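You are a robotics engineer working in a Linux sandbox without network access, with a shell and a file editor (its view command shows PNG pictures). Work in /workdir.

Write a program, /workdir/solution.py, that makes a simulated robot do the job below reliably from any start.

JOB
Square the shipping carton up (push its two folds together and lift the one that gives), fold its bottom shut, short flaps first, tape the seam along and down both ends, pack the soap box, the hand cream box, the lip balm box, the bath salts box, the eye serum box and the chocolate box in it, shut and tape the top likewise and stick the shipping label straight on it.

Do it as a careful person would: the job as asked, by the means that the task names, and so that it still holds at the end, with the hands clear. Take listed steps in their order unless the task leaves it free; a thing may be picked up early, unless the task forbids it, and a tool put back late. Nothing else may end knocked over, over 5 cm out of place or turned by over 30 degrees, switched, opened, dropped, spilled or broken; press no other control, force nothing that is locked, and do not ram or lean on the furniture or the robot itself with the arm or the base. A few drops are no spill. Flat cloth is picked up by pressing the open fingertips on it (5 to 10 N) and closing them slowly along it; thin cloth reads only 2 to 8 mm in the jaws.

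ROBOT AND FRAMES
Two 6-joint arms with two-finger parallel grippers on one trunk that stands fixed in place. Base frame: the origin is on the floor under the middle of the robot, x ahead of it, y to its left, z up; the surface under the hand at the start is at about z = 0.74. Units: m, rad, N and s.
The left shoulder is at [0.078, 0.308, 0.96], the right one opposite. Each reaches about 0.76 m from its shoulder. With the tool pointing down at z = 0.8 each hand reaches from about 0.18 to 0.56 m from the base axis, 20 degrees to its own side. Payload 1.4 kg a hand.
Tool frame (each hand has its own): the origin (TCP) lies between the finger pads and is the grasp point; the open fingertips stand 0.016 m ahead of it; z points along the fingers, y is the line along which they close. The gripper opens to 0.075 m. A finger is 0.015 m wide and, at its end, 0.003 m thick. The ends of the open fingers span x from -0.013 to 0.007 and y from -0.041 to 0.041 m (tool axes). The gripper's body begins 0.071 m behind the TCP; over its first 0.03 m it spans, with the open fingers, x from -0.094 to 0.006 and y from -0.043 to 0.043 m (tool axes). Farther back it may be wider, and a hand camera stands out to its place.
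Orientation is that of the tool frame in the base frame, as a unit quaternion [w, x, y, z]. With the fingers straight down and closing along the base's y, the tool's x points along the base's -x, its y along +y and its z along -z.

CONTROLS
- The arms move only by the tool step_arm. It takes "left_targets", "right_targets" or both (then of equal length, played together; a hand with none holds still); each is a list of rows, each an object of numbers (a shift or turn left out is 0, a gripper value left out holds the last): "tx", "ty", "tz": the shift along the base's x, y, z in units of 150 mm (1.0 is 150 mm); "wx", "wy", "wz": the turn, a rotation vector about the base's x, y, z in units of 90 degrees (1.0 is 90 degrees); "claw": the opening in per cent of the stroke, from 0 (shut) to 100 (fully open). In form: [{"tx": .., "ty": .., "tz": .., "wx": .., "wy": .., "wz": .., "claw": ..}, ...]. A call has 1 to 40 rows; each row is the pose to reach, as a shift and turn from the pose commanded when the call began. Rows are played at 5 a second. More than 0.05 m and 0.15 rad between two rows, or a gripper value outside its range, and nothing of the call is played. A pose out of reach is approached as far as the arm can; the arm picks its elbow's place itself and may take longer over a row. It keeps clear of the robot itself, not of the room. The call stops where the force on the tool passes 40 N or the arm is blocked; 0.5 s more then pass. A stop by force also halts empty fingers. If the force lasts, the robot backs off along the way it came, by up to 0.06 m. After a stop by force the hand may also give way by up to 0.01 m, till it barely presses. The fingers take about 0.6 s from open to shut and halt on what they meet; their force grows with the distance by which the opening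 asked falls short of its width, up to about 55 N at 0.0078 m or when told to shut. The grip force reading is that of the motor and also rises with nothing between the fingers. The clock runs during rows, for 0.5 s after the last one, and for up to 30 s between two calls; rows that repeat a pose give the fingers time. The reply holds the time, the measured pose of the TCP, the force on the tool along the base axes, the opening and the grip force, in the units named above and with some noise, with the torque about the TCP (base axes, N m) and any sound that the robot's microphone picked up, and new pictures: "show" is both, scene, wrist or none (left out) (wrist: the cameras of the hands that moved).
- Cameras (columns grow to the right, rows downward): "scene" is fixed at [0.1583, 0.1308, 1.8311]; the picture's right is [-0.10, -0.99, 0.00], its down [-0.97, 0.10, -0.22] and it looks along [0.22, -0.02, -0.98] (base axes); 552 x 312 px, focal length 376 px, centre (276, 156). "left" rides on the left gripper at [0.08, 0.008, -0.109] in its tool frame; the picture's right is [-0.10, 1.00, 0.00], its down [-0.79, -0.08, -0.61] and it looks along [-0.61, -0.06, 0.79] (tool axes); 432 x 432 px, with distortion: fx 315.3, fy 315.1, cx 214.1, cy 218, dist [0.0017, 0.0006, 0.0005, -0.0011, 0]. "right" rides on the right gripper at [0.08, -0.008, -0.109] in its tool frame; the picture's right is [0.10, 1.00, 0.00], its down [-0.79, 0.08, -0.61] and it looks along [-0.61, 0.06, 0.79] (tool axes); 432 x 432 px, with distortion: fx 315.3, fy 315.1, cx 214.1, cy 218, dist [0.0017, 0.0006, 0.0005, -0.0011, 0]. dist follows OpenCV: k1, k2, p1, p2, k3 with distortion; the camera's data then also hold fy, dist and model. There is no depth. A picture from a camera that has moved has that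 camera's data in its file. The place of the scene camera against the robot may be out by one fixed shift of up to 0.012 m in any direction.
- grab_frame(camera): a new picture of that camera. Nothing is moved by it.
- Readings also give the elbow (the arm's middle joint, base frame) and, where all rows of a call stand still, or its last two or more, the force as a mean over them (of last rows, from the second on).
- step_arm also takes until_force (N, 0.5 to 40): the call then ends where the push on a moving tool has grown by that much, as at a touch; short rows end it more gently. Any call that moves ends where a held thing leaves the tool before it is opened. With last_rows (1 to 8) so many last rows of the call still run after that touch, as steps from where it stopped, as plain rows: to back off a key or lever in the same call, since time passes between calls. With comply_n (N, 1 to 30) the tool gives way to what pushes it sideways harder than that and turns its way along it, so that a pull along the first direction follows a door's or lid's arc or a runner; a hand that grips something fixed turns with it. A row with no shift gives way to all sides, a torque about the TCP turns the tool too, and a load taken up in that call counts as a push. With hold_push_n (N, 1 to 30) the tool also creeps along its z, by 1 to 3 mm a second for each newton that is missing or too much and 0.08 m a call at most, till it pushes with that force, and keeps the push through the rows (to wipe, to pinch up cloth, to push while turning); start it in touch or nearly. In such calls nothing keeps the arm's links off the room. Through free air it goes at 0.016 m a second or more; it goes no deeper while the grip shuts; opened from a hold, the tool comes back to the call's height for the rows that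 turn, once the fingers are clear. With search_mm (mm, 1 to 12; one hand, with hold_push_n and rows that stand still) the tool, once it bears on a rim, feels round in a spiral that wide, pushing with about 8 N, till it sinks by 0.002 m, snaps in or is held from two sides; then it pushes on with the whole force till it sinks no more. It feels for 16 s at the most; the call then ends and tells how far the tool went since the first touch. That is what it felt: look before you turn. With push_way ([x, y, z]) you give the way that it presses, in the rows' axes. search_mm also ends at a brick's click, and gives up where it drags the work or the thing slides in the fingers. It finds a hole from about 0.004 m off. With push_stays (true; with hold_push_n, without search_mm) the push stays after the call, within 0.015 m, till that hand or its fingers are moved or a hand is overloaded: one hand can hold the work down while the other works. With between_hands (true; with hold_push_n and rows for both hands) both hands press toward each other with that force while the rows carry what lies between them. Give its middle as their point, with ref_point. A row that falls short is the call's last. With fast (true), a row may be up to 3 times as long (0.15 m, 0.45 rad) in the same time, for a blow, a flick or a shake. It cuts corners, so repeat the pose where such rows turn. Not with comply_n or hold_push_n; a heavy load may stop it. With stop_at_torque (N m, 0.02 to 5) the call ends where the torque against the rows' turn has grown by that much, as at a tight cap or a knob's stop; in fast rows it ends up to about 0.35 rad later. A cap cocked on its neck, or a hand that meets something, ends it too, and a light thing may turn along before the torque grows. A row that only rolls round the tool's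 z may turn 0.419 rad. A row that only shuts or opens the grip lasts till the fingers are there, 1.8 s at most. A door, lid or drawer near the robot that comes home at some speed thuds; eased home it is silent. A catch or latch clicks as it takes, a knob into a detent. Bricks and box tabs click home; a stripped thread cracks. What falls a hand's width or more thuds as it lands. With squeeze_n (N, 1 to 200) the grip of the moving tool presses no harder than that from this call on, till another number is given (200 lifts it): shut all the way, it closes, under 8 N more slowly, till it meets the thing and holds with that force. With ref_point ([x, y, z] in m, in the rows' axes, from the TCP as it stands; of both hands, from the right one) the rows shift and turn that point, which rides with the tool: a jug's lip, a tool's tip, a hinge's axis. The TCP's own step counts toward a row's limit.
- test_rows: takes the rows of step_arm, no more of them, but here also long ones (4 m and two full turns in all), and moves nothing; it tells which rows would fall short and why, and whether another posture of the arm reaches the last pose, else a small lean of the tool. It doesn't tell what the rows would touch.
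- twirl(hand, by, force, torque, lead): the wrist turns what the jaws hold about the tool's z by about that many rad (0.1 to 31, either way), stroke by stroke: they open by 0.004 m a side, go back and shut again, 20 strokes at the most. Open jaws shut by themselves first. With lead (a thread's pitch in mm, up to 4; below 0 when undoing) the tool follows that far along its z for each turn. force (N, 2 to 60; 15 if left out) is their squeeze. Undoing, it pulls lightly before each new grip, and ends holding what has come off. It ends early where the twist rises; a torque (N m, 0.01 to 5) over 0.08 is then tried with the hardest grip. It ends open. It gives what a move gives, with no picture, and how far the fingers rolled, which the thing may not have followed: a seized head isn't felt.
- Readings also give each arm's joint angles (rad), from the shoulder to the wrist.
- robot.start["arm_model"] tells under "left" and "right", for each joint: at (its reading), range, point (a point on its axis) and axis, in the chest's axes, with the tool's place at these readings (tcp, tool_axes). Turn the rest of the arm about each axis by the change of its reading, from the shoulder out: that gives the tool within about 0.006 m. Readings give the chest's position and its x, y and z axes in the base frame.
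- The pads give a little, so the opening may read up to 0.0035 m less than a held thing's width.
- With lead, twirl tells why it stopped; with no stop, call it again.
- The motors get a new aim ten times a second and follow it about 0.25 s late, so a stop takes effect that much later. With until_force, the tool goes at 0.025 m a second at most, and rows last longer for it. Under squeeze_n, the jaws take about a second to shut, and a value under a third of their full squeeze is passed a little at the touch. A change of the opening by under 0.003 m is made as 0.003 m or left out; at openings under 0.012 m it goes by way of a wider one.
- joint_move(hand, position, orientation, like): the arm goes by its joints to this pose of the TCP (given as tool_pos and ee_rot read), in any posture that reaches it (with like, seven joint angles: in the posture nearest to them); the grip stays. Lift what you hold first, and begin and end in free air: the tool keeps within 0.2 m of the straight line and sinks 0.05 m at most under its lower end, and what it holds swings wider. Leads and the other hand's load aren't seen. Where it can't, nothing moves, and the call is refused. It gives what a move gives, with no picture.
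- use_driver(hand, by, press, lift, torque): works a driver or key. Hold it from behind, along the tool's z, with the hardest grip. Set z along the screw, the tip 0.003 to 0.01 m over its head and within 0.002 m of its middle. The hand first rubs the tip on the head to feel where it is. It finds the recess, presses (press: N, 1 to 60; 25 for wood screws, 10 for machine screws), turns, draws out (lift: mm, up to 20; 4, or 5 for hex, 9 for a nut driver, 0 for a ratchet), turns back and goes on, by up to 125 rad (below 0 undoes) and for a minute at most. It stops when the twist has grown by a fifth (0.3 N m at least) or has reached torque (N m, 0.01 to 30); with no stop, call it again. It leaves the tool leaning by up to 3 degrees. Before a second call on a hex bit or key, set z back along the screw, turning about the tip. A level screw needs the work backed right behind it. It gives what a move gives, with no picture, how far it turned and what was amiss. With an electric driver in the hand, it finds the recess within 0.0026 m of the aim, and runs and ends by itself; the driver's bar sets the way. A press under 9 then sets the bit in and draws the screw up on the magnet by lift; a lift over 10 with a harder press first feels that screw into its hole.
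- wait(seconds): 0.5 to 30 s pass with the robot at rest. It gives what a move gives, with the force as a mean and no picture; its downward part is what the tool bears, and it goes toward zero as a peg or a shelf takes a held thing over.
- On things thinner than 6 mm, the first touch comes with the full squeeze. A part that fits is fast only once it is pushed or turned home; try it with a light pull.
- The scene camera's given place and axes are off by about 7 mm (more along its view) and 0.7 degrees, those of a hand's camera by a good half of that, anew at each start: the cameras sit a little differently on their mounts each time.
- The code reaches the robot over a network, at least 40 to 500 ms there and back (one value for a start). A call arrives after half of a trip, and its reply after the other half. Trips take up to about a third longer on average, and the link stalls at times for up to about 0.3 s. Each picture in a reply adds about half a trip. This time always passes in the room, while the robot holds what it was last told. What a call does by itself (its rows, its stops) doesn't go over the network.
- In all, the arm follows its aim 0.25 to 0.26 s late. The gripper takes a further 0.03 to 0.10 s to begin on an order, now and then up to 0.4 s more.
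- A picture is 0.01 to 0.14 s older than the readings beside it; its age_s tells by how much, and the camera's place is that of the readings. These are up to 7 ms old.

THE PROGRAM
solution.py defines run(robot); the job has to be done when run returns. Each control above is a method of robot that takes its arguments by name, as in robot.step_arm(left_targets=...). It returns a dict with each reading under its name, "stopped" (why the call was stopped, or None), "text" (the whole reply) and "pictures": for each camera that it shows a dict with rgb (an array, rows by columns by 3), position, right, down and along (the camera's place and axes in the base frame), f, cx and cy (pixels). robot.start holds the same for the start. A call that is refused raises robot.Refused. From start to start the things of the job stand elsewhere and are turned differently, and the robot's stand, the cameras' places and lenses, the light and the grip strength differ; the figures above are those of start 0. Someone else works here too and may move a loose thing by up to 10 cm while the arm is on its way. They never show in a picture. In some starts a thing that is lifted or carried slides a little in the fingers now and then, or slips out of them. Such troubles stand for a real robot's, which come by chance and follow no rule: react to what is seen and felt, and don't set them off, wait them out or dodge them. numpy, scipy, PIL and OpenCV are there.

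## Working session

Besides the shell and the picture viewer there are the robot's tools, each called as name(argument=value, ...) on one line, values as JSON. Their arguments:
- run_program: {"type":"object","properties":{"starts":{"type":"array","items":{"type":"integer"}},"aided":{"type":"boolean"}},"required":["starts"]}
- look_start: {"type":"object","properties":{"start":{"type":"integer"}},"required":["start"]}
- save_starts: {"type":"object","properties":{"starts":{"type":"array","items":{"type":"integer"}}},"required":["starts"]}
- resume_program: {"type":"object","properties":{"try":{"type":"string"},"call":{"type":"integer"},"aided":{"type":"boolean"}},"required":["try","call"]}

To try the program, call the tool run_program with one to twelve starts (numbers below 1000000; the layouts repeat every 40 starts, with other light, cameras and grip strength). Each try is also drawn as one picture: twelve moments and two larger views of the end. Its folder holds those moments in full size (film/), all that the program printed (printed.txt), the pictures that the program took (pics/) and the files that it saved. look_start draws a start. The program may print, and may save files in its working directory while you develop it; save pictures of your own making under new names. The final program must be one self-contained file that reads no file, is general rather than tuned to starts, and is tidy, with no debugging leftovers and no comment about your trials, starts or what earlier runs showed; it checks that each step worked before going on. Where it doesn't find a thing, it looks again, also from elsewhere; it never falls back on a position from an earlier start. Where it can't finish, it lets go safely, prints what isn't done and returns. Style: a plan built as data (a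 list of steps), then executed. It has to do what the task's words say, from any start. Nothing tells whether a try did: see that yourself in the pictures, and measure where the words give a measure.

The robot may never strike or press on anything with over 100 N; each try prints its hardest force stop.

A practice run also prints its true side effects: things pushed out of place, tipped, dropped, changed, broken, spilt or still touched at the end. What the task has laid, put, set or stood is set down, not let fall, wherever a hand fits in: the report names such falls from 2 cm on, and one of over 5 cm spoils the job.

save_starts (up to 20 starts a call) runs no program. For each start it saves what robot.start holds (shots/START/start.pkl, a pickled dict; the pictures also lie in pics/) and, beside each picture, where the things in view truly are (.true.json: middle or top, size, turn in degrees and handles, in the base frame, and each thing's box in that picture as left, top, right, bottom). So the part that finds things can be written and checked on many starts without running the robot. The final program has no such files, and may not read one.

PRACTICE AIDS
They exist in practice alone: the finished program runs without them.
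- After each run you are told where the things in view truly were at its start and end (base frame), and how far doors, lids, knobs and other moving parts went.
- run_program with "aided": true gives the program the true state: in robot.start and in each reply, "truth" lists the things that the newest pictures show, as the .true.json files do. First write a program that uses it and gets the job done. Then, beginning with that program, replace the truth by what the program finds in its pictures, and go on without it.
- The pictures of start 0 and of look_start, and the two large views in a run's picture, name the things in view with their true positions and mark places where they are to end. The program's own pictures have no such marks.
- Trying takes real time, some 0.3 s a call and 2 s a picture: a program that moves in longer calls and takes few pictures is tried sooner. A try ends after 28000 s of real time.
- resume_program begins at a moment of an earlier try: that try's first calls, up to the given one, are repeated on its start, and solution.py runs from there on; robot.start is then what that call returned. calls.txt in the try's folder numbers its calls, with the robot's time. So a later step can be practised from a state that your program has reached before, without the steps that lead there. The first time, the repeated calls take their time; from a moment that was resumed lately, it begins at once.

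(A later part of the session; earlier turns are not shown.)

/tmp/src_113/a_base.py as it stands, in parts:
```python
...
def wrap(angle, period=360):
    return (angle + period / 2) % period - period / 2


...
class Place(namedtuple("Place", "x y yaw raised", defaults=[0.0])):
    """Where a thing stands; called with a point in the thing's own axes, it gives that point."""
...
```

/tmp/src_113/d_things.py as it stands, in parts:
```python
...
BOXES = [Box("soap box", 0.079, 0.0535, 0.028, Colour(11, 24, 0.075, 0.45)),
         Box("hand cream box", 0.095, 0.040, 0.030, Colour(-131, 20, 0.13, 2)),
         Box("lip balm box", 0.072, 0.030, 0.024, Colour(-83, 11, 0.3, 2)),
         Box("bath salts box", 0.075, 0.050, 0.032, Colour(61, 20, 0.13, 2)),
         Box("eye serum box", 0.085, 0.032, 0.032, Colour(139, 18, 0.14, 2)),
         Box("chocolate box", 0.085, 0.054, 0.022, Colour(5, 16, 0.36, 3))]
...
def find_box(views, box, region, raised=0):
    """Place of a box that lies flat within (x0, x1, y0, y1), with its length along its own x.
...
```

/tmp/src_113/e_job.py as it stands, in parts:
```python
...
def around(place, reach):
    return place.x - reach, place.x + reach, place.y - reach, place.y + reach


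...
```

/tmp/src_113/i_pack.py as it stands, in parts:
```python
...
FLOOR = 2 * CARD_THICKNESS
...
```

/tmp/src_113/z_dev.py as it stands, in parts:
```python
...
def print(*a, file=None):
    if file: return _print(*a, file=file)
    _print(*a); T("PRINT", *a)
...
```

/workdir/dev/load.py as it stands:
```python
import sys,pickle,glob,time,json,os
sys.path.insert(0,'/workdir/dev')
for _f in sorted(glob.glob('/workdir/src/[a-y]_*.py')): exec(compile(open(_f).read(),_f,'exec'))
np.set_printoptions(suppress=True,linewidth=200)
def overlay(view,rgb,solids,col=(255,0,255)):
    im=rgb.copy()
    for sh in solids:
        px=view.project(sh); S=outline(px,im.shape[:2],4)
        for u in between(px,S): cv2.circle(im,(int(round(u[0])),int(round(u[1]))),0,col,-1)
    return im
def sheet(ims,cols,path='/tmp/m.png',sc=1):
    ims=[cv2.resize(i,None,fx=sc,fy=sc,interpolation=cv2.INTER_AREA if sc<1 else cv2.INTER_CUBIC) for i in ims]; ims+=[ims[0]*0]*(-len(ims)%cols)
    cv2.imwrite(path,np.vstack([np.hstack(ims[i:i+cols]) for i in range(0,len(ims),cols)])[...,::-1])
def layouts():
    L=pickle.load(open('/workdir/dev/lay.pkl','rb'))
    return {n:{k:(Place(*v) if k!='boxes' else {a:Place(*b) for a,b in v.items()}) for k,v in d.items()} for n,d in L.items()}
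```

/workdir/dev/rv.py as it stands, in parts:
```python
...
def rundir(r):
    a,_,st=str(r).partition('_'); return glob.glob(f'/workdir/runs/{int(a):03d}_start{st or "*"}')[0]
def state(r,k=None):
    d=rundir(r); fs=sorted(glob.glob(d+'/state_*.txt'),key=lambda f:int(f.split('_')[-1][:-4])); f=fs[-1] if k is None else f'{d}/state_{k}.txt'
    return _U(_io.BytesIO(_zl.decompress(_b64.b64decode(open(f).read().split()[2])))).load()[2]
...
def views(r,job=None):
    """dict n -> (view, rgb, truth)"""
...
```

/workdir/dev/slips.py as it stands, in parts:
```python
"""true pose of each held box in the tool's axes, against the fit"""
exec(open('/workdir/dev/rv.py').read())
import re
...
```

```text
truly, at the start (base frame, m): shipping carton middle [0.541, 0.154, 0.742], turned -81.0 degrees; soap box middle [0.387, 0.334, 0.754], turned -61.0 degrees; shipping carton inside top [0.5, 0.147, 0.818], turned -81.0 degrees; hand cream box middle [0.373, 0.449, 0.755], turned -96.0 degrees; lip balm box middle [0.49, 0.336, 0.752], turned -106.0 degrees; bath salts box middle [0.531, 0.489, 0.756], turned -76.0 degrees; eye serum box middle [0.62, 0.399, 0.756], turned -88.0 degrees; chocolate box middle [0.666, 0.49, 0.751], turned -112.0 degrees; shipping label middle [0.534, -0.374, 0.815], turned -89.0 degrees; shipping carton back bottom flap middle [0.48, -0.008, 0.751], turned to 0.0 degrees (shut 90.0, open 0.0); shipping carton front bottom flap middle [0.456, 0.14, 0.742], turned to 0.0 degrees (shut 90.0, open 0.0); shipping carton left bottom flap middle [0.454, 0.175, 0.748], turned to 0.0 degrees (shut 90.0, open 0.0); shipping carton right bottom flap middle [0.49, -0.042, 0.744], turned to -0.0 degrees (shut 90.0, open 0.0); shipping carton left wall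 middle [0.536, 0.188, 0.748], turned to 2.0 degrees (shut 90.0, open 0.0); shipping carton back wall middle [0.565, 0.006, 0.751], turned to 178.0 degrees (shut 90.0, open 0.0); shipping carton left top flap middle [0.617, 0.201, 0.748], turned to 0.0 degrees (shut 90.0, open 0.0)
truly, at the end (base frame, m): shipping carton middle [0.523, 0.119, 0.79], turned -77.0 degrees; shipping label middle [0.449, 0.104, 0.84], turned 13.0 degrees; shipping carton left top flap middle [0.431, 0.173, 0.834], turned to 89.9 degrees (shut 90.0, open 0.0); shipping carton back top flap middle [0.41, 0.093, 0.838], turned to 90.2 degrees (shut 90.0, open 0.0); shipping carton back wall middle [0.373, 0.084, 0.79], turned to 90.1 degrees (shut 90.0, open 0.0); shipping carton left wall middle [0.422, 0.21, 0.79], turned to 89.9 degrees (shut 90.0, open 0.0); shipping carton front top flap middle [0.486, 0.11, 0.838], turned to 90.2 degrees (shut 90.0, open 0.0); shipping carton right top flap middle [0.465, 0.03, 0.834], turned to 89.9 degrees (shut 90.0, open 0.0)
truly, parts that move: shipping carton back bottom flap turns from 90 (shut) to 0 (open) degrees: 0 at the start, -18.7 to 90.3 on the way, 90 at the end; shipping carton front bottom flap turns from 90 (shut) to 0 (open) degrees: 0 at the start, 0 to 90.3 on the way, 90 at the end; shipping carton left bottom flap turns from 90 (shut) to 0 (open) degrees: 0 at the start, 0 to 139 on the way, 89.7 at the end; shipping carton right bottom flap turns from 90 (shut) to 0 (open) degrees: -0 at the start, -0 to 138.7 on the way, 89.7 at the end; shipping carton left wall turns from 90 (shut) to 0 (open) degrees: 2 at the start, 2 to 135 on the way, 89.9 at the end; shipping carton back wall turns from 90 (shut) to 0 (open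) degrees: 178 at the start, 45 to 178 on the way, 90.1 at the end; shipping carton left top flap turns from 90 (shut) to 0 (open) degrees: 0 at the start, -109.1 to 135.2 on the way, 89.9 at the end; shipping carton front top flap turns from 90 (shut) to 0 (open) degrees: 0 at the start, 0 to 90.3 on the way, 90.2 at the end
turn the carton round: the move was stopped: stopped in row 14 (left hand): the force on the tool passed its limit at 40 N (the readings are from after the stop); the commanded pose is now the measured one
ok 518 1330

start 207: the program ran to its end; ended at 1957 s after 707 calls; force stops 2, the hardest at 40 N; side effects: none; picture: runs/113_start207/film.png
truly, at the start (base frame, m): shipping carton middle [0.484, 0.081, 0.742], turned -80.0 degrees; soap box middle [0.385, 0.253, 0.754], turned -90.0 degrees; shipping carton inside top [0.443, 0.074, 0.818], turned -80.0 degrees; hand cream box middle [0.395, 0.385, 0.755], turned -96.0 degrees; lip balm box middle [0.488, 0.293, 0.752], turned -110.0 degrees; bath salts box middle [0.499, 0.403, 0.756], turned -93.0 degrees; eye serum box middle [0.619, 0.263, 0.756], turned -83.0 degrees; chocolate box middle [0.65, 0.357, 0.751], turned -64.0 degrees; shipping carton left bottom flap middle [0.397, 0.102, 0.748], turned to 0.0 degrees (shut 90.0, open 0.0); shipping carton front bottom flap middle [0.399, 0.066, 0.742], turned to 0.0 degrees (shut 90.0, open 0.0); shipping carton back bottom flap middle [0.424, -0.081, 0.751], turned to 0.0 degrees (shut 90.0, open 0.0); shipping carton right bottom flap middle [0.434, -0.115, 0.744], turned to -0.0 degrees (shut 90.0, open 0.0); shipping carton left wall middle [0.478, 0.116, 0.748], turned to 2.0 degrees (shut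 90.0, open 0.0); shipping carton back wall middle [0.51, -0.067, 0.751], turned to 178.0 degrees (shut 90.0, open 0.0); shipping carton left top flap middle [0.56, 0.129, 0.748], turned to 0.0 degrees (shut 90.0, open 0.0); shipping carton front top flap middle [0.569, 0.096, 0.742], turned to 0.0 degrees (shut 90.0, open 0.0)
truly, at the end (base frame, m): shipping carton middle [0.496, 0.07, 0.79], turned -70.0 degrees; shipping label middle [0.424, 0.043, 0.84], turned 19.0 degrees; shipping carton left top flap middle [0.399, 0.113, 0.834], turned to 89.9 degrees (shut 90.0, open 0.0); shipping carton left wall middle [0.386, 0.149, 0.79], turned to 89.8 degrees (shut 90.0, open 0.0); shipping carton back top flap middle [0.387, 0.031, 0.838], turned to 90.0 degrees (shut 90.0, open 0.0); shipping carton back wall middle [0.351, 0.018, 0.79], turned to 90.2 degrees (shut 90.0, open 0.0); shipping carton front top flap middle [0.46, 0.057, 0.838], turned to 90.2 degrees (shut 90.0, open 0.0); shipping carton right top flap middle [0.448, -0.025, 0.834], turned to 89.9 degrees (shut 90.0, open 0.0); shipping carton right wall middle [0.461, -0.061, 0.79], turned to 89.8 degrees (shut 90.0, open 0.0); shipping carton back bottom flap middle [0.387, 0.031, 0.742], turned to 90.0 degrees (shut 90.0, open 0.0)
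truly, parts that move: shipping carton left bottom flap turns from 90 (shut) to 0 (open) degrees: 0 at the start, 0 to 139.3 on the way, 89.7 at the end; shipping carton front bottom flap turns from 90 (shut) to 0 (open) degrees: 0 at the start, 0 to 90.3 on the way, 90 at the end; shipping carton back bottom flap turns from 90 (shut) to 0 (open) degrees: 0 at the start, -19.9 to 90.3 on the way, 90 at the end; shipping carton right bottom flap turns from 90 (shut) to 0 (open) degrees: -0 at the start, -0 to 139.2 on the way, 89.7 at the end; shipping carton left wall turns from 90 (shut) to 0 (open) degrees: 2 at the start, 2 to 135 on the way, 89.8 at the end; shipping carton back wall turns from 90 (shut) to 0 (open) degrees: 178 at the start, 45 to 178 on the way, 90.2 at the end; shipping carton left top flap turns from 90 (shut) to 0 (open) degrees: 0 at the start, -112.6 to 135.2 on the way, 89.9 at the end; shipping carton front top flap turns from 90 (shut) to 0 (open) degrees: 0 at the start, 0 to 90.4 on the way, 90.2 at the end
turn the carton round: the move was stopped: stopped in row 23 (right hand): the held thing left the tool; the commanded pose is now the measured one
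turn the carton round: the move was stopped: stopped in row 1 (right hand): the force on the tool passed its limit at 40 N (the readings are from after the stop); the commanded pose is now the measured one
turn the carton round: the move was stopped: stopped in row 16 (left hand): the force on the tool passed its limit at 40 N (the readings are from after the stop); the commanded pose is now the measured one
ok 707 1957

start 219: the program ran to its end; ended at 1936 s after 818 calls; force stops 0; side effects: none; picture: runs/113_start219/film.png
truly, at the start (base frame, m): shipping carton middle [0.385, 0.11, 0.742], turned -90.0 degrees; soap box middle [0.29, 0.31, 0.754], turned -86.0 degrees; shipping carton inside top [0.343, 0.11, 0.818], turned -90.0 degrees; hand cream box middle [0.29, 0.405, 0.755], turned -95.0 degrees; lip balm box middle [0.412, 0.31, 0.752], turned -93.0 degrees; bath salts box middle [0.412, 0.405, 0.756], turned -84.0 degrees; eye serum box middle [0.534, 0.31, 0.756], turned -88.0 degrees; chocolate box middle [0.534, 0.405, 0.751], turned -94.0 degrees; shipping label middle [0.37, -0.41, 0.815], turned -90.0 degrees; shipping carton back bottom flap middle [0.299, -0.04, 0.751], turned to 0.0 degrees (shut 90.0, open 0.0); shipping carton front bottom flap middle [0.299, 0.11, 0.742], turned to 0.0 degrees (shut 90.0, open 0.0); shipping carton back wall middle [0.385, -0.04, 0.751], turned to 178.0 degrees (shut 90.0, open 0.0); shipping carton left bottom flap middle [0.303, 0.145, 0.748], turned to 0.0 degrees (shut 90.0, open 0.0); shipping carton left wall middle [0.385, 0.145, 0.748], turned to 2.0 degrees (shut 90.0, open 0.0); shipping carton back top flap middle [0.471, -0.04, 0.751], turned to 0.0 degrees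 (shut 90.0, open 0.0); shipping carton front top flap middle [0.471, 0.11, 0.742], turned to 0.0 degrees (shut 90.0, open 0.0)
truly, at the end (base frame, m): shipping carton middle [0.321, 0.024, 0.79], turned 125.0 degrees; hand cream box middle [0.438, 0.059, 0.762], turned -143.0 degrees; bath salts box middle [0.388, 0.022, 0.763], turned -145.0 degrees; shipping label middle [0.37, -0.41, 0.815], turned -90.0 degrees; shipping carton right top flap middle [0.339, 0.131, 0.852], turned to 61.9 degrees (shut 90.0, open 0.0); shipping carton front top flap middle [0.322, 0.025, 0.876], turned to 1.3 degrees (shut 90.0, open 0.0); shipping carton right wall middle [0.32, 0.159, 0.79], turned to 91.1 degrees (shut 90.0, open 0.0); shipping carton back top flap middle [0.448, 0.11, 0.876], turned to 1.4 degrees (shut 90.0, open 0.0); shipping carton back wall middle [0.448, 0.111, 0.79], turned to 88.9 degrees (shut 90.0, open 0.0); shipping carton left top flap middle [0.428, 0.007, 0.84], turned to 81.2 degrees (shut 90.0, open 0.0); shipping carton front bottom flap middle [0.353, 0.046, 0.742], turned to 90.0 degrees (shut 90.0, open 0.0); label feeder middle [0.396, -0.41, 0.777], turned -90.0 degrees; shipping carton left wall middle [0.45, -0.024, 0.79], turned to 91.1 degrees (shut 90.0, open 0.0); blue tape gun middle [0.479, -0.279, 0.769], turned -54.0 degrees
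truly, parts that move: shipping carton back bottom flap turns from 90 (shut) to 0 (open) degrees: 0 at the start, -19.5 to 90.3 on the way, 90 at the end; shipping carton front bottom flap turns from 90 (shut) to 0 (open) degrees: 0 at the start, -1.4 to 90.3 on the way, 90 at the end; shipping carton back wall turns from 90 (shut) to 0 (open) degrees: 178 at the start, 45 to 178 on the way, 88.9 at the end; shipping carton left bottom flap turns from 90 (shut) to 0 (open) degrees: 0 at the start, 0 to 140.1 on the way, 89.7 at the end; shipping carton left wall turns from 90 (shut) to 0 (open) degrees: 2 at the start, 2 to 135 on the way, 91.1 at the end; shipping carton back top flap turns from 90 (shut) to 0 (open) degrees: 0 at the start, -3 to 8.9 on the way, 1.4 at the end; shipping carton front top flap turns from 90 (shut) to 0 (open) degrees: 0 at the start, -2.7 to 4.7 on the way, 1.3 at the end; shipping carton right bottom flap turns from 90 (shut) to 0 (open) degrees: -0 at the start, -0 to 138.8 on the way, 89.7 at the end
pack the soap box: the soap box is not between the fingers
pack the soap box: that did not work
pack the hand cream box: the move was stopped: stopped in row 3 (left hand): the held thing left the tool; the commanded pose is now the measured one
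fold the short top flaps: a short flap did not go far enough down
fold the short top flaps: a short flap did not go far enough down
fold the short top flaps: a short flap did not go far enough down
fold the short top flaps: a short flap did not go far enough down
fold the long top flaps: that did not work
fold the long top flaps: that did not work
fold the long top flaps: the carton does not stand as it should
fold the long top flaps: the carton does not stand as it should
withdraw: the carton does not stand as it should
fold the long top flaps: that did not work
fold the long top flaps: that did not work
withdraw: the carton does not stand as it should
fold the long top flaps: that did not work
FAILED fold the long top flaps

start 224: the program ran to its end; ended at 1929 s after 691 calls; force stops 1, the hardest at 40 N; side effects: none; picture: runs/113_start224/film.png
truly, at the start (base frame, m): soap box middle [0.268, 0.345, 0.754], turned -103.0 degrees; shipping carton inside top [0.406, 0.147, 0.818], turned -127.0 degrees; hand cream box middle [0.268, 0.435, 0.755], turned -78.0 degrees; lip balm box middle [0.39, 0.38, 0.752], turned -104.0 degrees; bath salts box middle [0.42, 0.486, 0.756], turned -77.0 degrees; eye serum box middle [0.545, 0.405, 0.756], turned -80.0 degrees; chocolate box middle [0.535, 0.502, 0.751], turned -80.0 degrees; shipping carton back bottom flap middle [0.28, 0.054, 0.751], turned to 0.0 degrees (shut 90.0, open 0.0); shipping carton back wall middle [0.348, 0.002, 0.751], turned to 178.0 degrees (shut 90.0, open 0.0); shipping carton back top flap middle [0.417, -0.051, 0.751], turned to 0.0 degrees (shut 90.0, open 0.0); shipping carton front bottom flap middle [0.37, 0.173, 0.742], turned to 0.0 degrees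 (shut 90.0, open 0.0); shipping carton left bottom flap middle [0.395, 0.199, 0.748], turned to 0.0 degrees (shut 90.0, open 0.0); shipping carton left wall middle [0.46, 0.149, 0.748], turned to 2.0 degrees (shut 90.0, open 0.0); blue tape gun middle [0.392, -0.204, 0.769], turned -4.0 degrees; shipping carton front top flap middle [0.508, 0.069, 0.742], turned to 0.0 degrees (shut 90.0, open 0.0); shipping carton left top flap middle [0.526, 0.099, 0.748], turned to 0.0 degrees (shut 90.0, open 0.0)
truly, at the end (base frame, m): shipping carton middle [0.47, 0.112, 0.79], turned -67.0 degrees; shipping label middle [0.403, 0.087, 0.84], turned 23.0 degrees; shipping carton left top flap middle [0.37, 0.15, 0.834], turned to 89.9 degrees (shut 90.0, open 0.0); shipping carton back top flap middle [0.363, 0.068, 0.838], turned to 90.0 degrees (shut 90.0, open 0.0); shipping carton left wall middle [0.356, 0.186, 0.79], turned to 90.1 degrees (shut 90.0, open 0.0); shipping carton back wall middle [0.328, 0.053, 0.79], turned to 89.9 degrees (shut 90.0, open 0.0); shipping carton front top flap middle [0.435, 0.097, 0.838], turned to 90.2 degrees (shut 90.0, open 0.0); label feeder middle [0.391, -0.363, 0.777], turned -94.0 degrees; blue tape gun middle [0.394, -0.21, 0.769], turned -8.0 degrees; shipping carton right top flap middle [0.427, 0.014, 0.834], turned to 89.9 degrees (shut 90.0, open 0.0); shipping carton right wall middle [0.442, -0.021, 0.79], turned to 90.1 degrees (shut 90.0, open 0.0)
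truly, parts that move: shipping carton back bottom flap turns from 90 (shut) to 0 (open) degrees: 0 at the start, -19.2 to 90.3 on the way, 90 at the end; shipping carton back wall turns from 90 (shut) to 0 (open) degrees: 178 at the start, 45 to 178 on the way, 89.9 at the end; shipping carton back top flap turns from 90 (shut) to 0 (open) degrees: 0 at the start, -1.6 to 90.3 on the way, 90 at the end; shipping carton front bottom flap turns from 90 (shut) to 0 (open) degrees: 0 at the start, 0 to 90.3 on the way, 90 at the end; shipping carton left bottom flap turns from 90 (shut) to 0 (open) degrees: 0 at the start, 0 to 139.5 on the way, 89.7 at the end; shipping carton left wall turns from 90 (shut) to 0 (open) degrees: 2 at the start, 2 to 135 on the way, 90.1 at the end; shipping carton front top flap turns from 90 (shut) to 0 (open) degrees: 0 at the start, 0 to 90.4 on the way, 90.2 at the end; shipping carton left top flap turns from 90 (shut) to 0 (open) degrees: 0 at the start, -108.3 to 135.2 on the way, 89.9 at the end
pack the chocolate box: the chocolate box is not between the fingers
pack the chocolate box: the chocolate box is not between the fingers
turn the carton round: the move was stopped: stopped in row 17 (left hand): the force on the tool passed its limit at 40 N (the readings are from after the stop); the commanded pose is now the measured one
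ok 691 1929

start 227: the program ran to its end; ended at 1965 s after 703 calls; force stops 0; side effects: none; picture: runs/113_start227/film.png
truly, at the start (base frame, m): shipping carton middle [0.437, 0.056, 0.742], turned -103.0 degrees; soap box middle [0.321, 0.267, 0.754], turned -62.0 degrees; shipping carton inside top [0.396, 0.065, 0.818], turned -103.0 degrees; hand cream box middle [0.328, 0.382, 0.755], turned -108.0 degrees; lip balm box middle [0.472, 0.254, 0.752], turned -112.0 degrees; bath salts box middle [0.447, 0.403, 0.756], turned -87.0 degrees; eye serum box middle [0.606, 0.206, 0.756], turned -90.0 degrees; chocolate box middle [0.598, 0.384, 0.751], turned -86.0 degrees; shipping label middle [0.383, -0.474, 0.815], turned -86.0 degrees; shipping carton back bottom flap middle [0.319, -0.071, 0.751], turned to 0.0 degrees (shut 90.0, open 0.0); shipping carton front bottom flap middle [0.353, 0.075, 0.742], turned to 0.0 degrees (shut 90.0, open 0.0); shipping carton left bottom flap middle [0.365, 0.108, 0.748], turned to 0.0 degrees (shut 90.0, open 0.0); shipping carton back wall middle [0.404, -0.09, 0.751], turned to 178.0 degrees (shut 90.0, open 0.0); shipping carton left wall middle [0.445, 0.09, 0.748], turned to 2.0 degrees (shut 90.0, open 0.0); shipping carton back top flap middle [0.488, -0.11, 0.751], turned to 0.0 degrees (shut 90.0, open 0.0); shipping carton front top flap middle [0.521, 0.036, 0.742], turned to 0.0 degrees (shut 90.0, open 0.0)
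truly, at the end (base frame, m): shipping carton middle [0.482, 0.045, 0.79], turned -83.0 degrees; shipping label middle [0.412, 0.031, 0.84], turned 7.0 degrees; shipping carton left top flap middle [0.397, 0.109, 0.834], turned to 89.7 degrees (shut 90.0, open 0.0); shipping carton back top flap middle [0.368, 0.031, 0.838], turned to 89.7 degrees (shut 90.0, open 0.0); shipping carton left wall middle [0.392, 0.147, 0.79], turned to 89.9 degrees (shut 90.0, open 0.0); shipping carton back wall middle [0.33, 0.026, 0.79], turned to 90.1 degrees (shut 90.0, open 0.0); shipping carton right top flap middle [0.415, -0.037, 0.834], turned to 89.7 degrees (shut 90.0, open 0.0); shipping carton front top flap middle [0.445, 0.041, 0.838], turned to 90.0 degrees (shut 90.0, open 0.0); shipping carton right wall middle [0.42, -0.075, 0.79], turned to 89.9 degrees (shut 90.0, open 0.0); blue tape gun middle [0.47, -0.301, 0.769], turned 4.0 degrees
truly, parts that move: shipping carton back bottom flap turns from 90 (shut) to 0 (open) degrees: 0 at the start, -18.8 to 90.3 on the way, 90 at the end; shipping carton front bottom flap turns from 90 (shut) to 0 (open) degrees: 0 at the start, -1.5 to 90.3 on the way, 90 at the end; shipping carton left bottom flap turns from 90 (shut) to 0 (open) degrees: 0 at the start, 0 to 139.6 on the way, 89.7 at the end; shipping carton back wall turns from 90 (shut) to 0 (open) degrees: 178 at the start, 45 to 178 on the way, 90.1 at the end; shipping carton left wall turns from 90 (shut) to 0 (open) degrees: 2 at the start, 2 to 135 on the way, 89.9 at the end; shipping carton back top flap turns from 90 (shut) to 0 (open) degrees: 0 at the start, -2.3 to 90.3 on the way, 89.7 at the end; shipping carton front top flap turns from 90 (shut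) to 0 (open) degrees: 0 at the start, 0 to 90.3 on the way, 90 at the end; shipping carton right bottom flap turns from 90 (shut) to 0 (open) degrees: -0 at the start, -0 to 137.8 on the way, 89.7 at the end
press the label down: that did not work
press the label down: that did not work
press the label down: that did not work
press the label down: that did not work
press the label down: that did not work
press the label down: that did not work
press the label down: that did not work
FAILED press the label down

start 235: the program ran to its end; ended at 1821 s after 745 calls; force stops 0; side effects: none; picture: runs/113_start235/film.png
truly, at the start (base frame, m): shipping carton middle [0.457, 0.176, 0.742], turned -116.0 degrees; soap box middle [0.215, 0.311, 0.754], turned -70.0 degrees; shipping carton inside top [0.419, 0.195, 0.818], turned -116.0 degrees; hand cream box middle [0.242, 0.402, 0.755], turned -85.0 degrees; lip balm box middle [0.37, 0.368, 0.752], turned -76.0 degrees; bath salts box middle [0.356, 0.48, 0.756], turned -89.0 degrees; eye serum box middle [0.49, 0.38, 0.756], turned -86.0 degrees; chocolate box middle [0.539, 0.461, 0.751], turned -112.0 degrees; shipping label middle [0.348, -0.36, 0.815], turned -101.0 degrees; shipping carton right bottom flap middle [0.3, 0.047, 0.744], turned to -0.0 degrees (shut 90.0, open 0.0); shipping carton back bottom flap middle [0.313, 0.081, 0.751], turned to 0.0 degrees (shut 90.0, open 0.0); shipping carton back wall middle [0.39, 0.042, 0.751], turned to 178.0 degrees (shut 90.0, open 0.0); blue tape gun middle [0.339, -0.182, 0.769], turned 5.0 degrees; shipping carton left bottom flap middle [0.398, 0.244, 0.748], turned to 0.0 degrees (shut 90.0, open 0.0); shipping carton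 back top flap middle [0.467, 0.004, 0.751], turned to 0.0 degrees (shut 90.0, open 0.0); shipping carton front bottom flap middle [0.379, 0.215, 0.742], turned to 0.0 degrees (shut 90.0, open 0.0)
truly, at the end (base frame, m): shipping carton middle [0.332, 0.05, 0.79], turned 124.0 degrees; hand cream box middle [0.453, 0.081, 0.762], turned -147.0 degrees; lip balm box middle [0.432, 0.131, 0.788], turned -150.0 degrees; bath salts box middle [0.396, 0.051, 0.763], turned -148.0 degrees; chocolate box middle [0.383, 0.09, 0.789], turned -57.0 degrees; shipping label middle [0.348, -0.36, 0.815], turned -101.0 degrees; shipping carton right top flap middle [0.352, 0.155, 0.847], turned to 70.1 degrees (shut 90.0, open 0.0); shipping carton front top flap middle [0.333, 0.05, 0.876], turned to 1.4 degrees (shut 90.0, open 0.0); shipping carton right wall middle [0.332, 0.185, 0.79], turned to 90.3 degrees (shut 90.0, open 0.0); shipping carton back top flap middle [0.458, 0.135, 0.876], turned to 1.5 degrees (shut 90.0, open 0.0); label feeder middle [0.374, -0.365, 0.777], turned -101.0 degrees; blue tape gun middle [0.42, -0.208, 0.769], turned -35.0 degrees; shipping carton left top flap middle [0.438, 0.032, 0.84], turned to 81.3 degrees (shut 90.0, open 0.0); shipping carton back wall middle [0.459, 0.136, 0.79], turned to 89.7 degrees (shut 90.0, open 0.0); shipping carton front bottom flap middle [0.364, 0.071, 0.742], turned to 90.0 degrees (shut 90.0, open 0.0); shipping carton back bottom flap middle [0.428, 0.114, 0.742], turned to 90.0 degrees (shut 90.0, open 0.0)
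truly, parts that move: shipping carton right bottom flap turns from 90 (shut) to 0 (open) degrees: -0 at the start, -0 to 138.6 on the way, 89.7 at the end; shipping carton back bottom flap turns from 90 (shut) to 0 (open) degrees: 0 at the start, -19.4 to 90.4 on the way, 90 at the end; shipping carton back wall turns from 90 (shut) to 0 (open) degrees: 178 at the start, 45 to 178 on the way, 89.7 at the end; shipping carton left bottom flap turns from 90 (shut) to 0 (open) degrees: 0 at the start, 0 to 139.3 on the way, 89.7 at the end; shipping carton back top flap turns from 90 (shut) to 0 (open) degrees: 0 at the start, -1.1 to 13 on the way, 1.5 at the end; shipping carton front bottom flap turns from 90 (shut) to 0 (open) degrees: 0 at the start, 0 to 90.3 on the way, 90 at the end; shipping carton left wall turns from 90 (shut) to 0 (open) degrees: 2 at the start, 2 to 135 on the way, 90.3 at the end; shipping carton right wall turns from 90 (shut) to 0 (open) degrees: 2 at the start, 2 to 135 on the way, 90.3 at the end
square the carton up: that did not work
fold the short top flaps: a short flap did not go far enough down
fold the short top flaps: a short flap did not go far enough down
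fold the short top flaps: a short flap did not go far enough down
fold the short top flaps: a short flap did not go far enough down
fold the long top flaps: that did not work
fold the long top flaps: that did not work
fold the long top flaps: that did not work
fold the long top flaps: that did not work
fold the long top flaps: that did not work
fold the long top flaps: that did not work
fold the long top flaps: the carton does not stand as it should
withdraw: the carton does not stand as it should
FAILED fold the long top flaps
```

```bash
cd /workdir && for d in runs/113_start*; do echo "$d: $(grep -c . $d/calls.txt) $(cut -c1-110 $d/printed.txt | tr '\n' '|')"; done
```

```text
runs/113_start200: 524 pack the eye serum box: the eye serum box is not between the fingers|ok 524 1362|
runs/113_start201: 737 clear the spot to work at: the eye serum box is not between the fingers|pack the chocolate box: the chocolate box is not to be seen|pack the chocolate box: the chocolate box is not to be seen|pack the chocolate box: the chocolate box is not to be seen|pack the chocolate box: the chocolate box is not to be seen|pack the chocolate box: the chocolate box is not to be seen|pack the chocolate box: the chocolate box is not to be seen|pack the chocolate box: the chocolate box is not to be seen|FAILED pack the chocolate box|
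runs/113_start202: 696 pack the soap box: the move was stopped: stopped in row 6 (left hand): the held thing left the tool; the comma|fold the long top flaps: that did not work|press the label down: that did not work|ok 696 1770|
runs/113_start203: 645 calibrate the arms: the fingertips do not stand out in the pictures|turn the carton round: the move was stopped: stopped in row 1 (right hand): the held thing left the tool; the |tape the bottom from the other end: the tape gun is not to be seen|ok 645 1579|
runs/113_start204: 678 square the carton up: the move was stopped: stopped in row 13 (right hand): the arm was blocked; the commanded|square the carton up: the move was stopped: stopped in row 9 (right hand): the arm was blocked (hand on someth|withdraw: the carton does not stand as it should|square the carton up: that did not work|pack the hand cream box: the hand cream box is not between the fingers|pack the lip balm box: the move was stopped: stopped in row 5 (left hand): the held thing left the tool; the c|put the tape gun back: the move was stopped: stopped in row 5 (right hand): the held thing left the tool; the |ok 678 1810|
runs/113_start205: 520 ok 520 1492|
runs/113_start206: 518 turn the carton round: the move was stopped: stopped in row 14 (left hand): the force on the tool passed its l|ok 518 1330|
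runs/113_start207: 707 turn the carton round: the move was stopped: stopped in row 23 (right hand): the held thing left the tool; the|turn the carton round: the move was stopped: stopped in row 1 (right hand): the force on the tool passed its l|turn the carton round: the move was stopped: stopped in row 16 (left hand): the force on the tool passed its l|ok 707 1957|
runs/113_start219: 818 pack the soap box: the soap box is not between the fingers|pack the soap box: that did not work|pack the hand cream box: the move was stopped: stopped in row 3 (left hand): the held thing left the tool; the|fold the short top flaps: a short flap did not go far enough down|fold the short top flaps: a short flap did not go far enough down|fold the short top flaps: a short flap did not go far enough down|fold the short top flaps: a short flap did not go far enough down|fold the long top flaps: that did not work|fold the long top flaps: that did not work|fold the long top flaps: the carton does not stand as it should|fold the long top flaps: the carton does not stand as it should|withdraw: the carton does not stand as it should|fold the long top flaps: that did not work|fold the long top flaps: that did not work|withdraw: the carton does not stand as it should|fold the long top flaps: that did not work|FAILED fold the long top flaps|
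runs/113_start224: 691 pack the chocolate box: the chocolate box is not between the fingers|pack the chocolate box: the chocolate box is not between the fingers|turn the carton round: the move was stopped: stopped in row 17 (left hand): the force on the tool passed its l|ok 691 1929|
runs/113_start227: 703 press the label down: that did not work|press the label down: that did not work|press the label down: that did not work|press the label down: that did not work|press the label down: that did not work|press the label down: that did not work|press the label down: that did not work|FAILED press the label down|
runs/113_start235: 745 square the carton up: that did not work|fold the short top flaps: a short flap did not go far enough down|fold the short top flaps: a short flap did not go far enough down|fold the short top flaps: a short flap did not go far enough down|fold the short top flaps: a short flap did not go far enough down|fold the long top flaps: that did not work|fold the long top flaps: that did not work|fold the long top flaps: that did not work|fold the long top flaps: that did not work|fold the long top flaps: that did not work|fold the long top flaps: that did not work|fold the long top flaps: the carton does not stand as it should|withdraw: the carton does not stand as it should|FAILED fold the long top flaps|
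```

```bash
cd /workdir && cat dev/s.sh; for r in 219 235; do echo == $r; awk '/^==== 21/{n++} n==1' runs/113_start$r/trace.txt | cut -c1-220 | head -14; done; echo == 205;  awk '/^==== 21/{n++} n==1' runs/113_start205/trace.txt | cut -c1-220 | head -12; ls runs/113_start219/pics | sed -n '1,3p'
```

```text
#!/bin/bash
# s.sh RUN_START FROMSTEP [count]: compact trace from a step on
r=${1%_*}; st=${1#*_}; d=/workdir/runs/$(printf %03d $r)_start$st
sed 's/label\[[^]]*\] y[-0-9.]* t0//; s/feeder\[[^]]*\] y[-0-9.]* t0//; s/ in\[[^]]*\]//; s/ [BLR]w[89][0-9.]*//g; s/ op0//g; s/ op75//g; s/ r[01] / /g; s/  */ /g; s/\[ /[/g; s/ \]/]/g' $d/trace.txt | ( [ -z "$B" ] && sed 's/ [FLRB]b[-0-9.]*//g' || sed 's/ [FLRB]t[-0-9.]*//g' ) | ( [ -z "$X" ] && sed -E 's/ (soap|hand|lip|bath|eye|chocolate)\[[^]]*\] y[-0-9.]* t[0-9]*//g' || cat ) | ( [ -z "$F" ] && grep -v "^ fit" || cat ) | awk -v k="$2" '$1=="====" && $2==k {on=1} on' | cut -c1-${W:-190} | tail -n +${4:-1} | head -${3:-40}
== 219
==== 21 fold the short top flaps
[423] t=1010 | l [0.39  0.259 0.913] e[ 1 -0 -1] r1 F[-1  0  0] op0 | r [ 0.461 -0.123  0.916] e[-3  0  1] r0 F[-4  2 -1] op0 
[424] t=1015 | l [0.393 0.192 0.882] e[ -7 -12   1] r4 F[-1  1 -1] op0 | r [ 0.439 -0.055  0.88 ] e[-14  13  -2] r4 F[ 2 -3  0] op0 
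[425] t=1018 | l [0.406 0.133 0.814] e[-7 -1  7] r1 F[-2 -3 10] op0 | r [ 0.434 -0.006  0.802] e[-5 -8 -5] r2 F[-3  3  3] op0 
[427] t=1034 | l [0.393 0.232 0.937] e[-1 -1 -3] r1 F[-1  0 -2] op0 | r [ 0.459 -0.097  0.935] e[ 0  0 -5] r0 F[1 2 0] op0 
[428] t=1040 | l [0.29  0.18  1.037] e[ 1 -0 -3] r1 F[ 1  0 -0] op75 | r [ 0.281 -0.05   1.03 ] e[ 2  1 -0] r1 F[0 2 0] op75 
[429] left t=1040 
[430] right t=1040 
    fit [  0.423   0.065  12.103  -0.038  84.948  84.038 -11.122  -2.69 ] share 0.70 n 215
    fit [  0.422   0.075  11.188   0.035  84.109 -24.269  -9.915   0.046] share 0.71 n 198
    fit [  0.424   0.065  12.014  -0.044 -27.402  84.049 -10.98   -2.666] share 0.73 n 208
    fit [  0.422   0.074  11.236  -0.015 -27.344 -23.417 -10.106  -1.243] share 0.65 n 170
    fit [  0.423   0.065  12.103  -0.038  84.948  84.038 -11.122  -2.69 ] share 0.70 n 215
    fit [  0.422   0.075  11.188   0.035  84.109 -24.269  -9.915   0.046] share 0.71 n 198
== 235
==== 21 fold the short top flaps
[382] t=944 | l [0.376 0.284 0.913] e[-0 -1 -1] r1 F[0 1 0] op0 | r [ 0.44  -0.101  0.916] e[-1 -0  1] r0 F[1 1 0] op0 
[383] t=948 | l [0.378 0.215 0.884] e[ -8 -14   3] r4 F[-1  1 -2] op0 | r [ 0.419 -0.033  0.879] e[-13  12  -2] r4 F[ 0 -1 -1] op0 
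[384] t=952 | l [0.389 0.159 0.813] e[-8  0  7] r2 F[-3 -3  9] op0 | r [0.416 0.016 0.801] e[ -4 -10  -6] r2 F[-4  1  4] op0 
[386] t=968 | l [0.379 0.257 0.939] e[-1 -0 -1] r0 F[-3 -2  1] op0 | r [ 0.435 -0.073  0.936] e[-2  1 -4] r1 F[-2 -1 -1] op0 
[387] t=973 | l [0.271 0.204 1.038] e[ 2 -1  0] r1 F[ 2 -0  1] op75 | r [ 0.259 -0.029  1.026] e[ 1  1 -1] r1 F[-0 -2 -1] op75 
[388] left t=973 
[389] right t=973 
    fit [ 0.408  0.094  9.55  -0.025 84.047 83.986 -0.894 -0.04 ] share 0.95 n 292
    fit [  0.408   0.095   9.549   0.002  83.916 -22.88   -0.887  -0.01 ] share 0.88 n 257
    fit [  0.408   0.093   9.5    -0.085 -20.693  84.298  -0.889  -0.721] share 0.89 n 263
    fit [  0.408   0.094   9.5    -0.023 -20.35  -22.37   -0.76   -2.794] share 0.82 n 229
PRINT fold the short top flaps: a short flap did not go far enough down
==== None withdraw
== 205
==== 21 fold the short top flaps
[360] t=977 | l [0.381 0.266 0.914] e[ 0 -1 -1] r1 F[ 2  2 -0] op0 | r [ 0.434 -0.12   0.915] e[-4 -1  0] r1 F[-2  1  0] op0 
[361] t=982 | l [0.381 0.199 0.885] e[ -8 -13   4] r4 F[-1  2 -1] op0 | r [ 0.418 -0.052  0.884] e[-11  12   2] r4 F[ 0 -2 -2] op0 
[362] t=985 | l [0.392 0.151 0.802] e[-7 10 -5] r3 F[-3 -2  6] op0 | r [ 0.413 -0.002  0.801] e[-6 -9 -6] r2 F[-3  1  4] op0 
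[364] t=1002 | l [0.385 0.239 0.939] e[ 0 -1 -1] r0 F[-2 -0 -0] op0 | r [ 0.431 -0.091  0.936] e[-2  1 -4] r1 F[-1  0 -1] op0 
[365] t=1008 | l [0.267 0.188 1.037] e[ 1 -1  2] r1 F[ 1 -0  1] op75 | r [ 0.257 -0.048  1.025] e[0 2 1] r1 F[ 0 -0 -1] op75 
[366] left t=1008 
[367] right t=1008 
    fit [ 0.408  0.077  8.18   0.035 84.025 84.705 -3.536  1.517] share 1.00 n 294
    fit [  0.408   0.077   8.154   0.03   84.024 -22.985  -3.524   1.582] share 0.94 n 268
    fit [  0.408   0.077   8.193   0.023 -24.631  85.124  -3.553   1.407] share 0.93 n 266
    fit [  0.408   0.077   8.163   0.012 -24.944 -22.638  -3.548   1.697] share 0.86 n 240
000_left.json
000_left.png
000_right.json
```

```bash
cd /workdir && cat src/d_things.py
```

```text
# ---------------------------------------------------------------- the things

CARD = Colour(-58, 16, 0.19, 0.62)
FINGERTIPS = np.array([(0.005, -0.04, 0.016), (0.005, 0.04, 0.016)])
CARD_THICKNESS = 0.0035


def flat_panel(y0, y1, z0, z1, half):
    corners = block((-half, y0, TABLE), (half, y1, TABLE + CARD_THICKNESS))
    corners[:, 2] += np.where(CORNERS[:, 1] > 0, z1, z0)
    return corners


# The flat carton: each wall, and the same again with its two flaps.  Its folds are at y = -0.185 and 0.185.
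FLAT = np.array([flat_panel(y0 + inset, y1 - inset, z0, z1, half)
                 for y0, y1, z0, z1, flaps in ((-0.035, 0.185, 0, 0, 0.1235), (-0.185, -0.035, 0.005, 0, 0.1192),
                                               (0.035, 0.185, 0.006, 0.0035, 0.1192),
                                               (-0.185, 0.035, 0.006, 0.006, 0.1235))
                 for inset, half in ((-0.001, 0.048), (0.0028, flaps))])


def find_flat(views):
    images = [view.showing(CARD) for view in views]
    seeds = [(x, y, yaw) for x, y in patches(views, images, TABLE, (0.15, 0.7, -0.4, 0.4), 1500) or [(0.45, 0)]
             for yaw in (-45, -20, 0, 20, 45)]
    return locate(views, images, lambda x: Place(*x).carry(FLAT), seeds, (0.03, 0.03, 10), (0.05, 0.05, 20), gap=7, slack=4.5)


def fit_arms(views, flat):
    """Both arms' errors and the flat carton's place, from its outline in all these views."""
    arms = {view.arm.name: view.arm for view in views}
    size, tips = len(ERROR_SPREAD), {}
    for hand, arm in arms.items():
        arm.error = np.zeros(size)
        own = [view for view in views if view.arm is arm]
        arm.shade, pixels = fingertips(own)
        tips[hand] = own[0], pixels

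    def error(x, hand):
        return x[3:].reshape(2, size)[HANDS.index(hand)]

    def scene(x):
        shape = Place(*x[:3]).carry(FLAT)
        return [view.project(shape, view.camera(error(x, view.arm.name))) for view in views]

    def other_misses(x):
        """The fingertips have to show where they do, and straight ahead the TCP is about where it is read."""
        misses = []
        for hand, (view, pixels) in tips.items():
            arm = arms[hand]
            p, R = arm.pose(view.q, error(x, hand))
            misses += list(view.project(FINGERTIPS @ R.T + p, view.camera(error(x, hand))) - pixels)
            misses.append((arm.pose(AHEAD, error(x, hand))[0] - arm.chain(AHEAD)[0]) / 0.002)
        return np.concatenate(misses)

    mean = np.r_[flat[:3], np.zeros(2 * size)]
    fit = fit_outline(mean, mean, np.r_[0.1, 0.1, 30, ERROR_SPREAD, ERROR_SPREAD], scene,
                      [view.showing(CARD) for view in views], (50, 40, 25, 15, 8, 5, 4), more=other_misses)
    for hand, arm in arms.items():
        arm.error = error(fit.x, hand)
    return fit


# The standing carton in its own axes: y runs along the seam, the far side is at +x.
HALF_LENGTH, HALF_WIDTH = 0.11, 0.075
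HINGE_BOTTOM_UP, HINGE_TOP_UP, FLAP = 0.911, 0.838, 0.075
# lying is 1 where the bottom faces the robot and -1 where it faces away; hinge is the height of the upper flaps' creases.
Carton = namedtuple("Carton", "place skew flaps lying hinge", defaults=[0, HINGE_BOTTOM_UP])


def carton_solids(x, hinge, lying=0):
    """Walls and upper flaps for x: place, skew, and how far the left, right, far and near flaps lean in."""
    along, across = V(0, 1, 0), Rz(x[3]) @ V(1, 0, 0)
    sides = ((HALF_LENGTH * along, across, HALF_WIDTH, 0.004), (-HALF_LENGTH * along, -across, HALF_WIDTH, 0.004),
             (HALF_WIDTH * across, -along, HALF_LENGTH, 0), (-HALF_WIDTH * across, along, HALF_LENGTH, 0))
    u, v, w = (CORNERS * V(2, CARD_THICKNESS, 1) - V(1, CARD_THICKNESS / 2, 0)).T[:, :, None]
    solids = []
    for (middle, way, half, lower), lean in zip(sides, x[4:]):
        out = V(-way[1], way[0], 0)
        pivot = middle + CARD_THICKNESS / 2 * out + (hinge - lower) * UP
        solids.append(pivot + u * (half + 0.002) * way + v * out + w * (TABLE - pivot[2]) * UP)
        rise, face = cosd(lean) * UP - sind(lean) * out, cosd(lean) * out + sind(lean) * UP
        solids.append(pivot + u * (half - 0.002) * way + v * face + w * FLAP * rise)
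    if hinge == HINGE_TOP_UP:
        solids.append(block((-HALF_WIDTH, -HALF_LENGTH, TABLE), (HALF_WIDTH, HALF_LENGTH, TABLE + CARD_THICKNESS)))
    solids = np.array(solids)
    if lying:
        solids = (solids - 0.8635 * UP) @ Ry(90 * lying) + (TABLE + HALF_WIDTH * across[0] + CARD_THICKNESS) * UP
    return Place(*x[:3]).carry(solids)


def find_carton(views, expected, far=False):
    """The opened carton, looked for near where and how it is expected, or else far around."""
    images = [view.showing(CARD) for view in views]
    loose = expected.hinge == HINGE_BOTTOM_UP
    mean = V(*expected.place[:3], expected.skew * loose, *expected.flaps)
    shifts, turns = ((-0.1, -0.05, 0, 0.05, 0.1), (-60, -30, 0, 30, 60, 90)) if far else ((0,), (0,))
    seeds = [mean + V(x, y, yaw, 0, 0, 0, 0, 0) for x in shifts for y in shifts for yaw in turns]
    return locate(views, images, lambda x: carton_solids(x, expected.hinge, expected.lying), seeds,
                  (0.015, 0.015, 8, 0, 0, 0, 0, 0), (0.02, 0.02, 15, 5 if loose else 0.3, 12, 12, 12, 12), slack=4.5, setback=0.005)


Box = namedtuple("Box", "name length width height colour")
BOXES = [Box("soap box", 0.079, 0.0535, 0.028, Colour(11, 24, 0.075, 0.45)),
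         Box("hand cream box", 0.095, 0.040, 0.030, Colour(-131, 20, 0.13, 2)),
         Box("lip balm box", 0.072, 0.030, 0.024, Colour(-83, 11, 0.3, 2)),
         Box("bath salts box", 0.075, 0.050, 0.032, Colour(61, 20, 0.13, 2)),
         Box("eye serum box", 0.085, 0.032, 0.032, Colour(139, 18, 0.14, 2)),
         Box("chocolate box", 0.085, 0.054, 0.022, Colour(5, 16, 0.36, 3))]


def box_solid(box):
    return block((-box.length / 2, -box.width / 2, 0), (box.length / 2, box.width / 2, box.height))


def find_box(views, box, region, raised=0):
    """Place of a box that lies flat within (x0, x1, y0, y1), with its length along its own x.

    In the carton its sides may take on the colour of the card, so that only its top shows.
    """
    images, whole = [view.showing_pale(box.colour) for view in views], box_solid(box)[None] + (TABLE + raised) * UP
    shapes = [whole] + [np.maximum(whole, V(-1, -1, whole[..., 2].max() - 0.001))] * bool(raised)
    return max((search(views, images, solids, region, range(-75, 91, 15), 60, 4, 3) for solids in shapes), key=lambda fit: fit.share)


def disc(x, y, radius, z):
    angles = np.arange(8) * math.pi / 4
    return np.c_[x + radius * np.cos(angles), y + radius * np.sin(angles), np.full(8, z)]


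# The tape gun in its own axes, as it lies on its side: x runs from the butt to the roller.
GUN_BLUE = Colour(134, 18, 0.22, 2)
GUN_LEVEL = 0.766
GUN_HANDLE, GUN_HUB = block((-0.152, -0.028, 0.7515), (-0.025, -0.008, 0.7825)), disc(0.035, 0.011, 0.0368, 0.7914)
GUN_ROLL = np.vstack([disc(0.035, 0.011, 0.06, z) for z in (TABLE, 0.792)])
GUN_NOSE = block((0.05, -0.062, TABLE), (0.155, -0.012, 0.792))
ROLLER, BUTT, GUN_MIDDLE = V(0.142, -0.049, 0), V(-0.153, -0.018, 0), V(0.01, 0, 0)
ROLLER_RADIUS, GUN_WEIGHT = 0.012, 4.3


def find_gun(views, region):
    return search(views, [view.showing(GUN_BLUE) for view in views], np.array([GUN_HANDLE, GUN_HUB]), region, range(-180, 180, 10), 300)


def tumbled(yaw, pitch, roll):
    return Rz(yaw) @ Ry(pitch) @ Rx(roll)


def find_fallen_gun(views):
    """The gun in any pose: its origin, yaw, pitch and roll.  From the side of its metal plate only a strip of the hub shows."""
    images, eyes = [view.showing(GUN_BLUE) for view in views], [view.camera()[0] for view in views]
    front = np.array([GUN_HANDLE, GUN_HUB]) - GUN_LEVEL * UP
    back = np.array([front[0], np.maximum(front[1] * (1, 1, -1), (-1, 0.025, -1))])
    middles, fits = patches(views, images, 0.785, GUN_REGION, 300)[:4], [Fit(None, 0.0, 0)]

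    def solids(x):
        axes = tumbled(*x[3:])
        return [(front if (eye - x[:3]) @ axes[:, 2] > 0 else back) @ axes.T + x[:3] for eye in eyes]

    for roll, z in ((0, GUN_LEVEL), (-90, 0.795), (90, 0.785), (180, GUN_LEVEL)) if middles else ():
        seeds = [(*(V(x, y, z) - tumbled(yaw, 0, roll) @ part * (1, 1, 0)), yaw, 0, roll)
                 for x, y in middles for part in front.mean(1) for yaw in range(-180, 180, 15)]
        fits.append(locate(views, images, solids, seeds, (0.012, 0.012, 0.008, 6, 6, 6), (0.02, 0.02, 0.015, 10, 10, 10), slack=3.5))
    return max(fits, key=lambda fit: fit.share * min(fit.count, 100))


LABEL_LEVEL = 0.815
LABEL = block((-0.057, -0.038, 0), (0.057, 0.038, 0.0001))
FEEDER = block((-0.06, -0.058, TABLE), (0.085, 0.058, LABEL_LEVEL))


def label_image(view):
    """What is plain and nearly as bright as the brightest, with the print filled in."""
    plain = view.saturation < 0.14
    top = np.percentile(view.light[plain], 99)
    white = np.nan_to_num(view.masked(ramp(view.light, 0.74 * top, 0.9 * top) * plain))
    return view.masked(cv2.morphologyEx(white, cv2.MORPH_CLOSE, np.ones((9, 9))))


def paper_image(view):
    """What has no colour, as the label has none where it shows against the carton."""
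    plain = np.maximum(ramp(view.saturation, 0.27, 0.15), view.light < 50)
    return view.masked(cv2.morphologyEx(np.float32(plain), cv2.MORPH_CLOSE, np.ones((5, 5))))


def find_label(views, region):
    return search(views, [label_image(view) for view in views], LABEL[None] + LABEL_LEVEL * UP, region, range(-60, 61, 15), 500)
```

```bash
cd /workdir && cat > /tmp/lip.py <<'E'
exec(open('/workdir/dev/rv.py').read())
import sys
for r in ['113_200','113_202','113_203','113_204','113_205','113_206','113_207','113_219','113_224','113_227','113_235','113_201']:
    out=r
    for k,name in ((18,'lip balm box'),(21,'chocolate box')):
        try: job=state(r,k)
        except Exception: continue
        p=job.boxes[name]; a,b,_=(p()-job.carton.place())@job.carton.place.axes
        out+=f' | {name[:4]} across {a*1000:.0f} along {b*1000:.0f} yaw {wrap(p.yaw-job.carton.place.yaw,90):.0f} lvl {p.raised:.3f}'
    try:
        job=state(r,21); vs=views(r,job); n=int(open(rundir(r)+'/state_21.txt').read().split()[0]); last=max(k for k in vs if k<=n); v=vs[last]
        f=find_box([v],BOXES[2],around(job.carton.place,0.11),FLOOR+0.03); p=Place(*f.x); a,b,_=(p()-job.carton.place())@job.carton.place.axes
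        out+=f' || lip at end: across {a*1000:.0f} along {b*1000:.0f} yaw {wrap(p.yaw-job.carton.place.yaw,90):.0f} share {f.share:.2f}'
        if r in ('113_219','113_235','113_205'): cv2.imwrite(f'/tmp/in_{r}.png',v.rgb[...,::-1])
    except Exception as e: out+=' '+repr(e)[:50]
    print(out)
cv2.imwrite('/tmp/in.png',np.hstack([cv2.imread(f'/tmp/in_113_{r}.png') for r in (219,235,205)]))
E
python3 /tmp/lip.py
```

```text
113_200 | lip  across 43 along -0 yaw 1 lvl 0.037 | choc across -17 along -3 yaw 0 lvl 0.039 || lip at end: across 42 along 1 yaw 0 share 0.80
113_202 | lip  across 43 along -3 yaw -0 lvl 0.037 | choc across -19 along -4 yaw -0 lvl 0.039 || lip at end: across 49 along -5 yaw -1 share 0.84
113_203 | lip  across 42 along -5 yaw -0 lvl 0.037 | choc across -20 along -2 yaw 1 lvl 0.039 || lip at end: across 39 along -3 yaw -1 share 0.84
113_204 | lip  across 42 along -5 yaw -1 lvl 0.037 | choc across -19 along -2 yaw 1 lvl 0.039 || lip at end: across 46 along -6 yaw -6 share 0.77
113_205 | lip  across 43 along -2 yaw -0 lvl 0.037 | choc across -19 along -3 yaw 0 lvl 0.039 || lip at end: across 50 along -2 yaw -6 share 0.84
113_206 | lip  across 42 along -3 yaw -1 lvl 0.037 | choc across -17 along -5 yaw 0 lvl 0.039 || lip at end: across 42 along -3 yaw -1 share 0.98
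113_207 | lip  across 41 along -6 yaw -0 lvl 0.037 | choc across -19 along -6 yaw 1 lvl 0.039 || lip at end: across 42 along -8 yaw 0 share 0.95
113_219 | lip  across 40 along -2 yaw -0 lvl 0.037 | choc across -30 along 1 yaw 1 lvl 0.039 || lip at end: across 43 along -0 yaw -1 share 0.84
113_224 | lip  across 43 along -3 yaw 0 lvl 0.037 | choc across -16 along -0 yaw 0 lvl 0.039 || lip at end: across 46 along -1 yaw 4 share 0.89
113_227 | lip  across 44 along -5 yaw -1 lvl 0.037 | choc across -19 along -4 yaw 1 lvl 0.039 || lip at end: across 47 along -4 yaw 1 share 0.84
113_235 | lip  across 41 along -1 yaw 0 lvl 0.037 | choc across -18 along -0 yaw -0 lvl 0.039 || lip at end: across 40 along 3 yaw -2 share 0.84
113_201 | lip  across 39 along 2 yaw -0 lvl 0.037 FileNotFoundError(2, 'No such file or directory')
```

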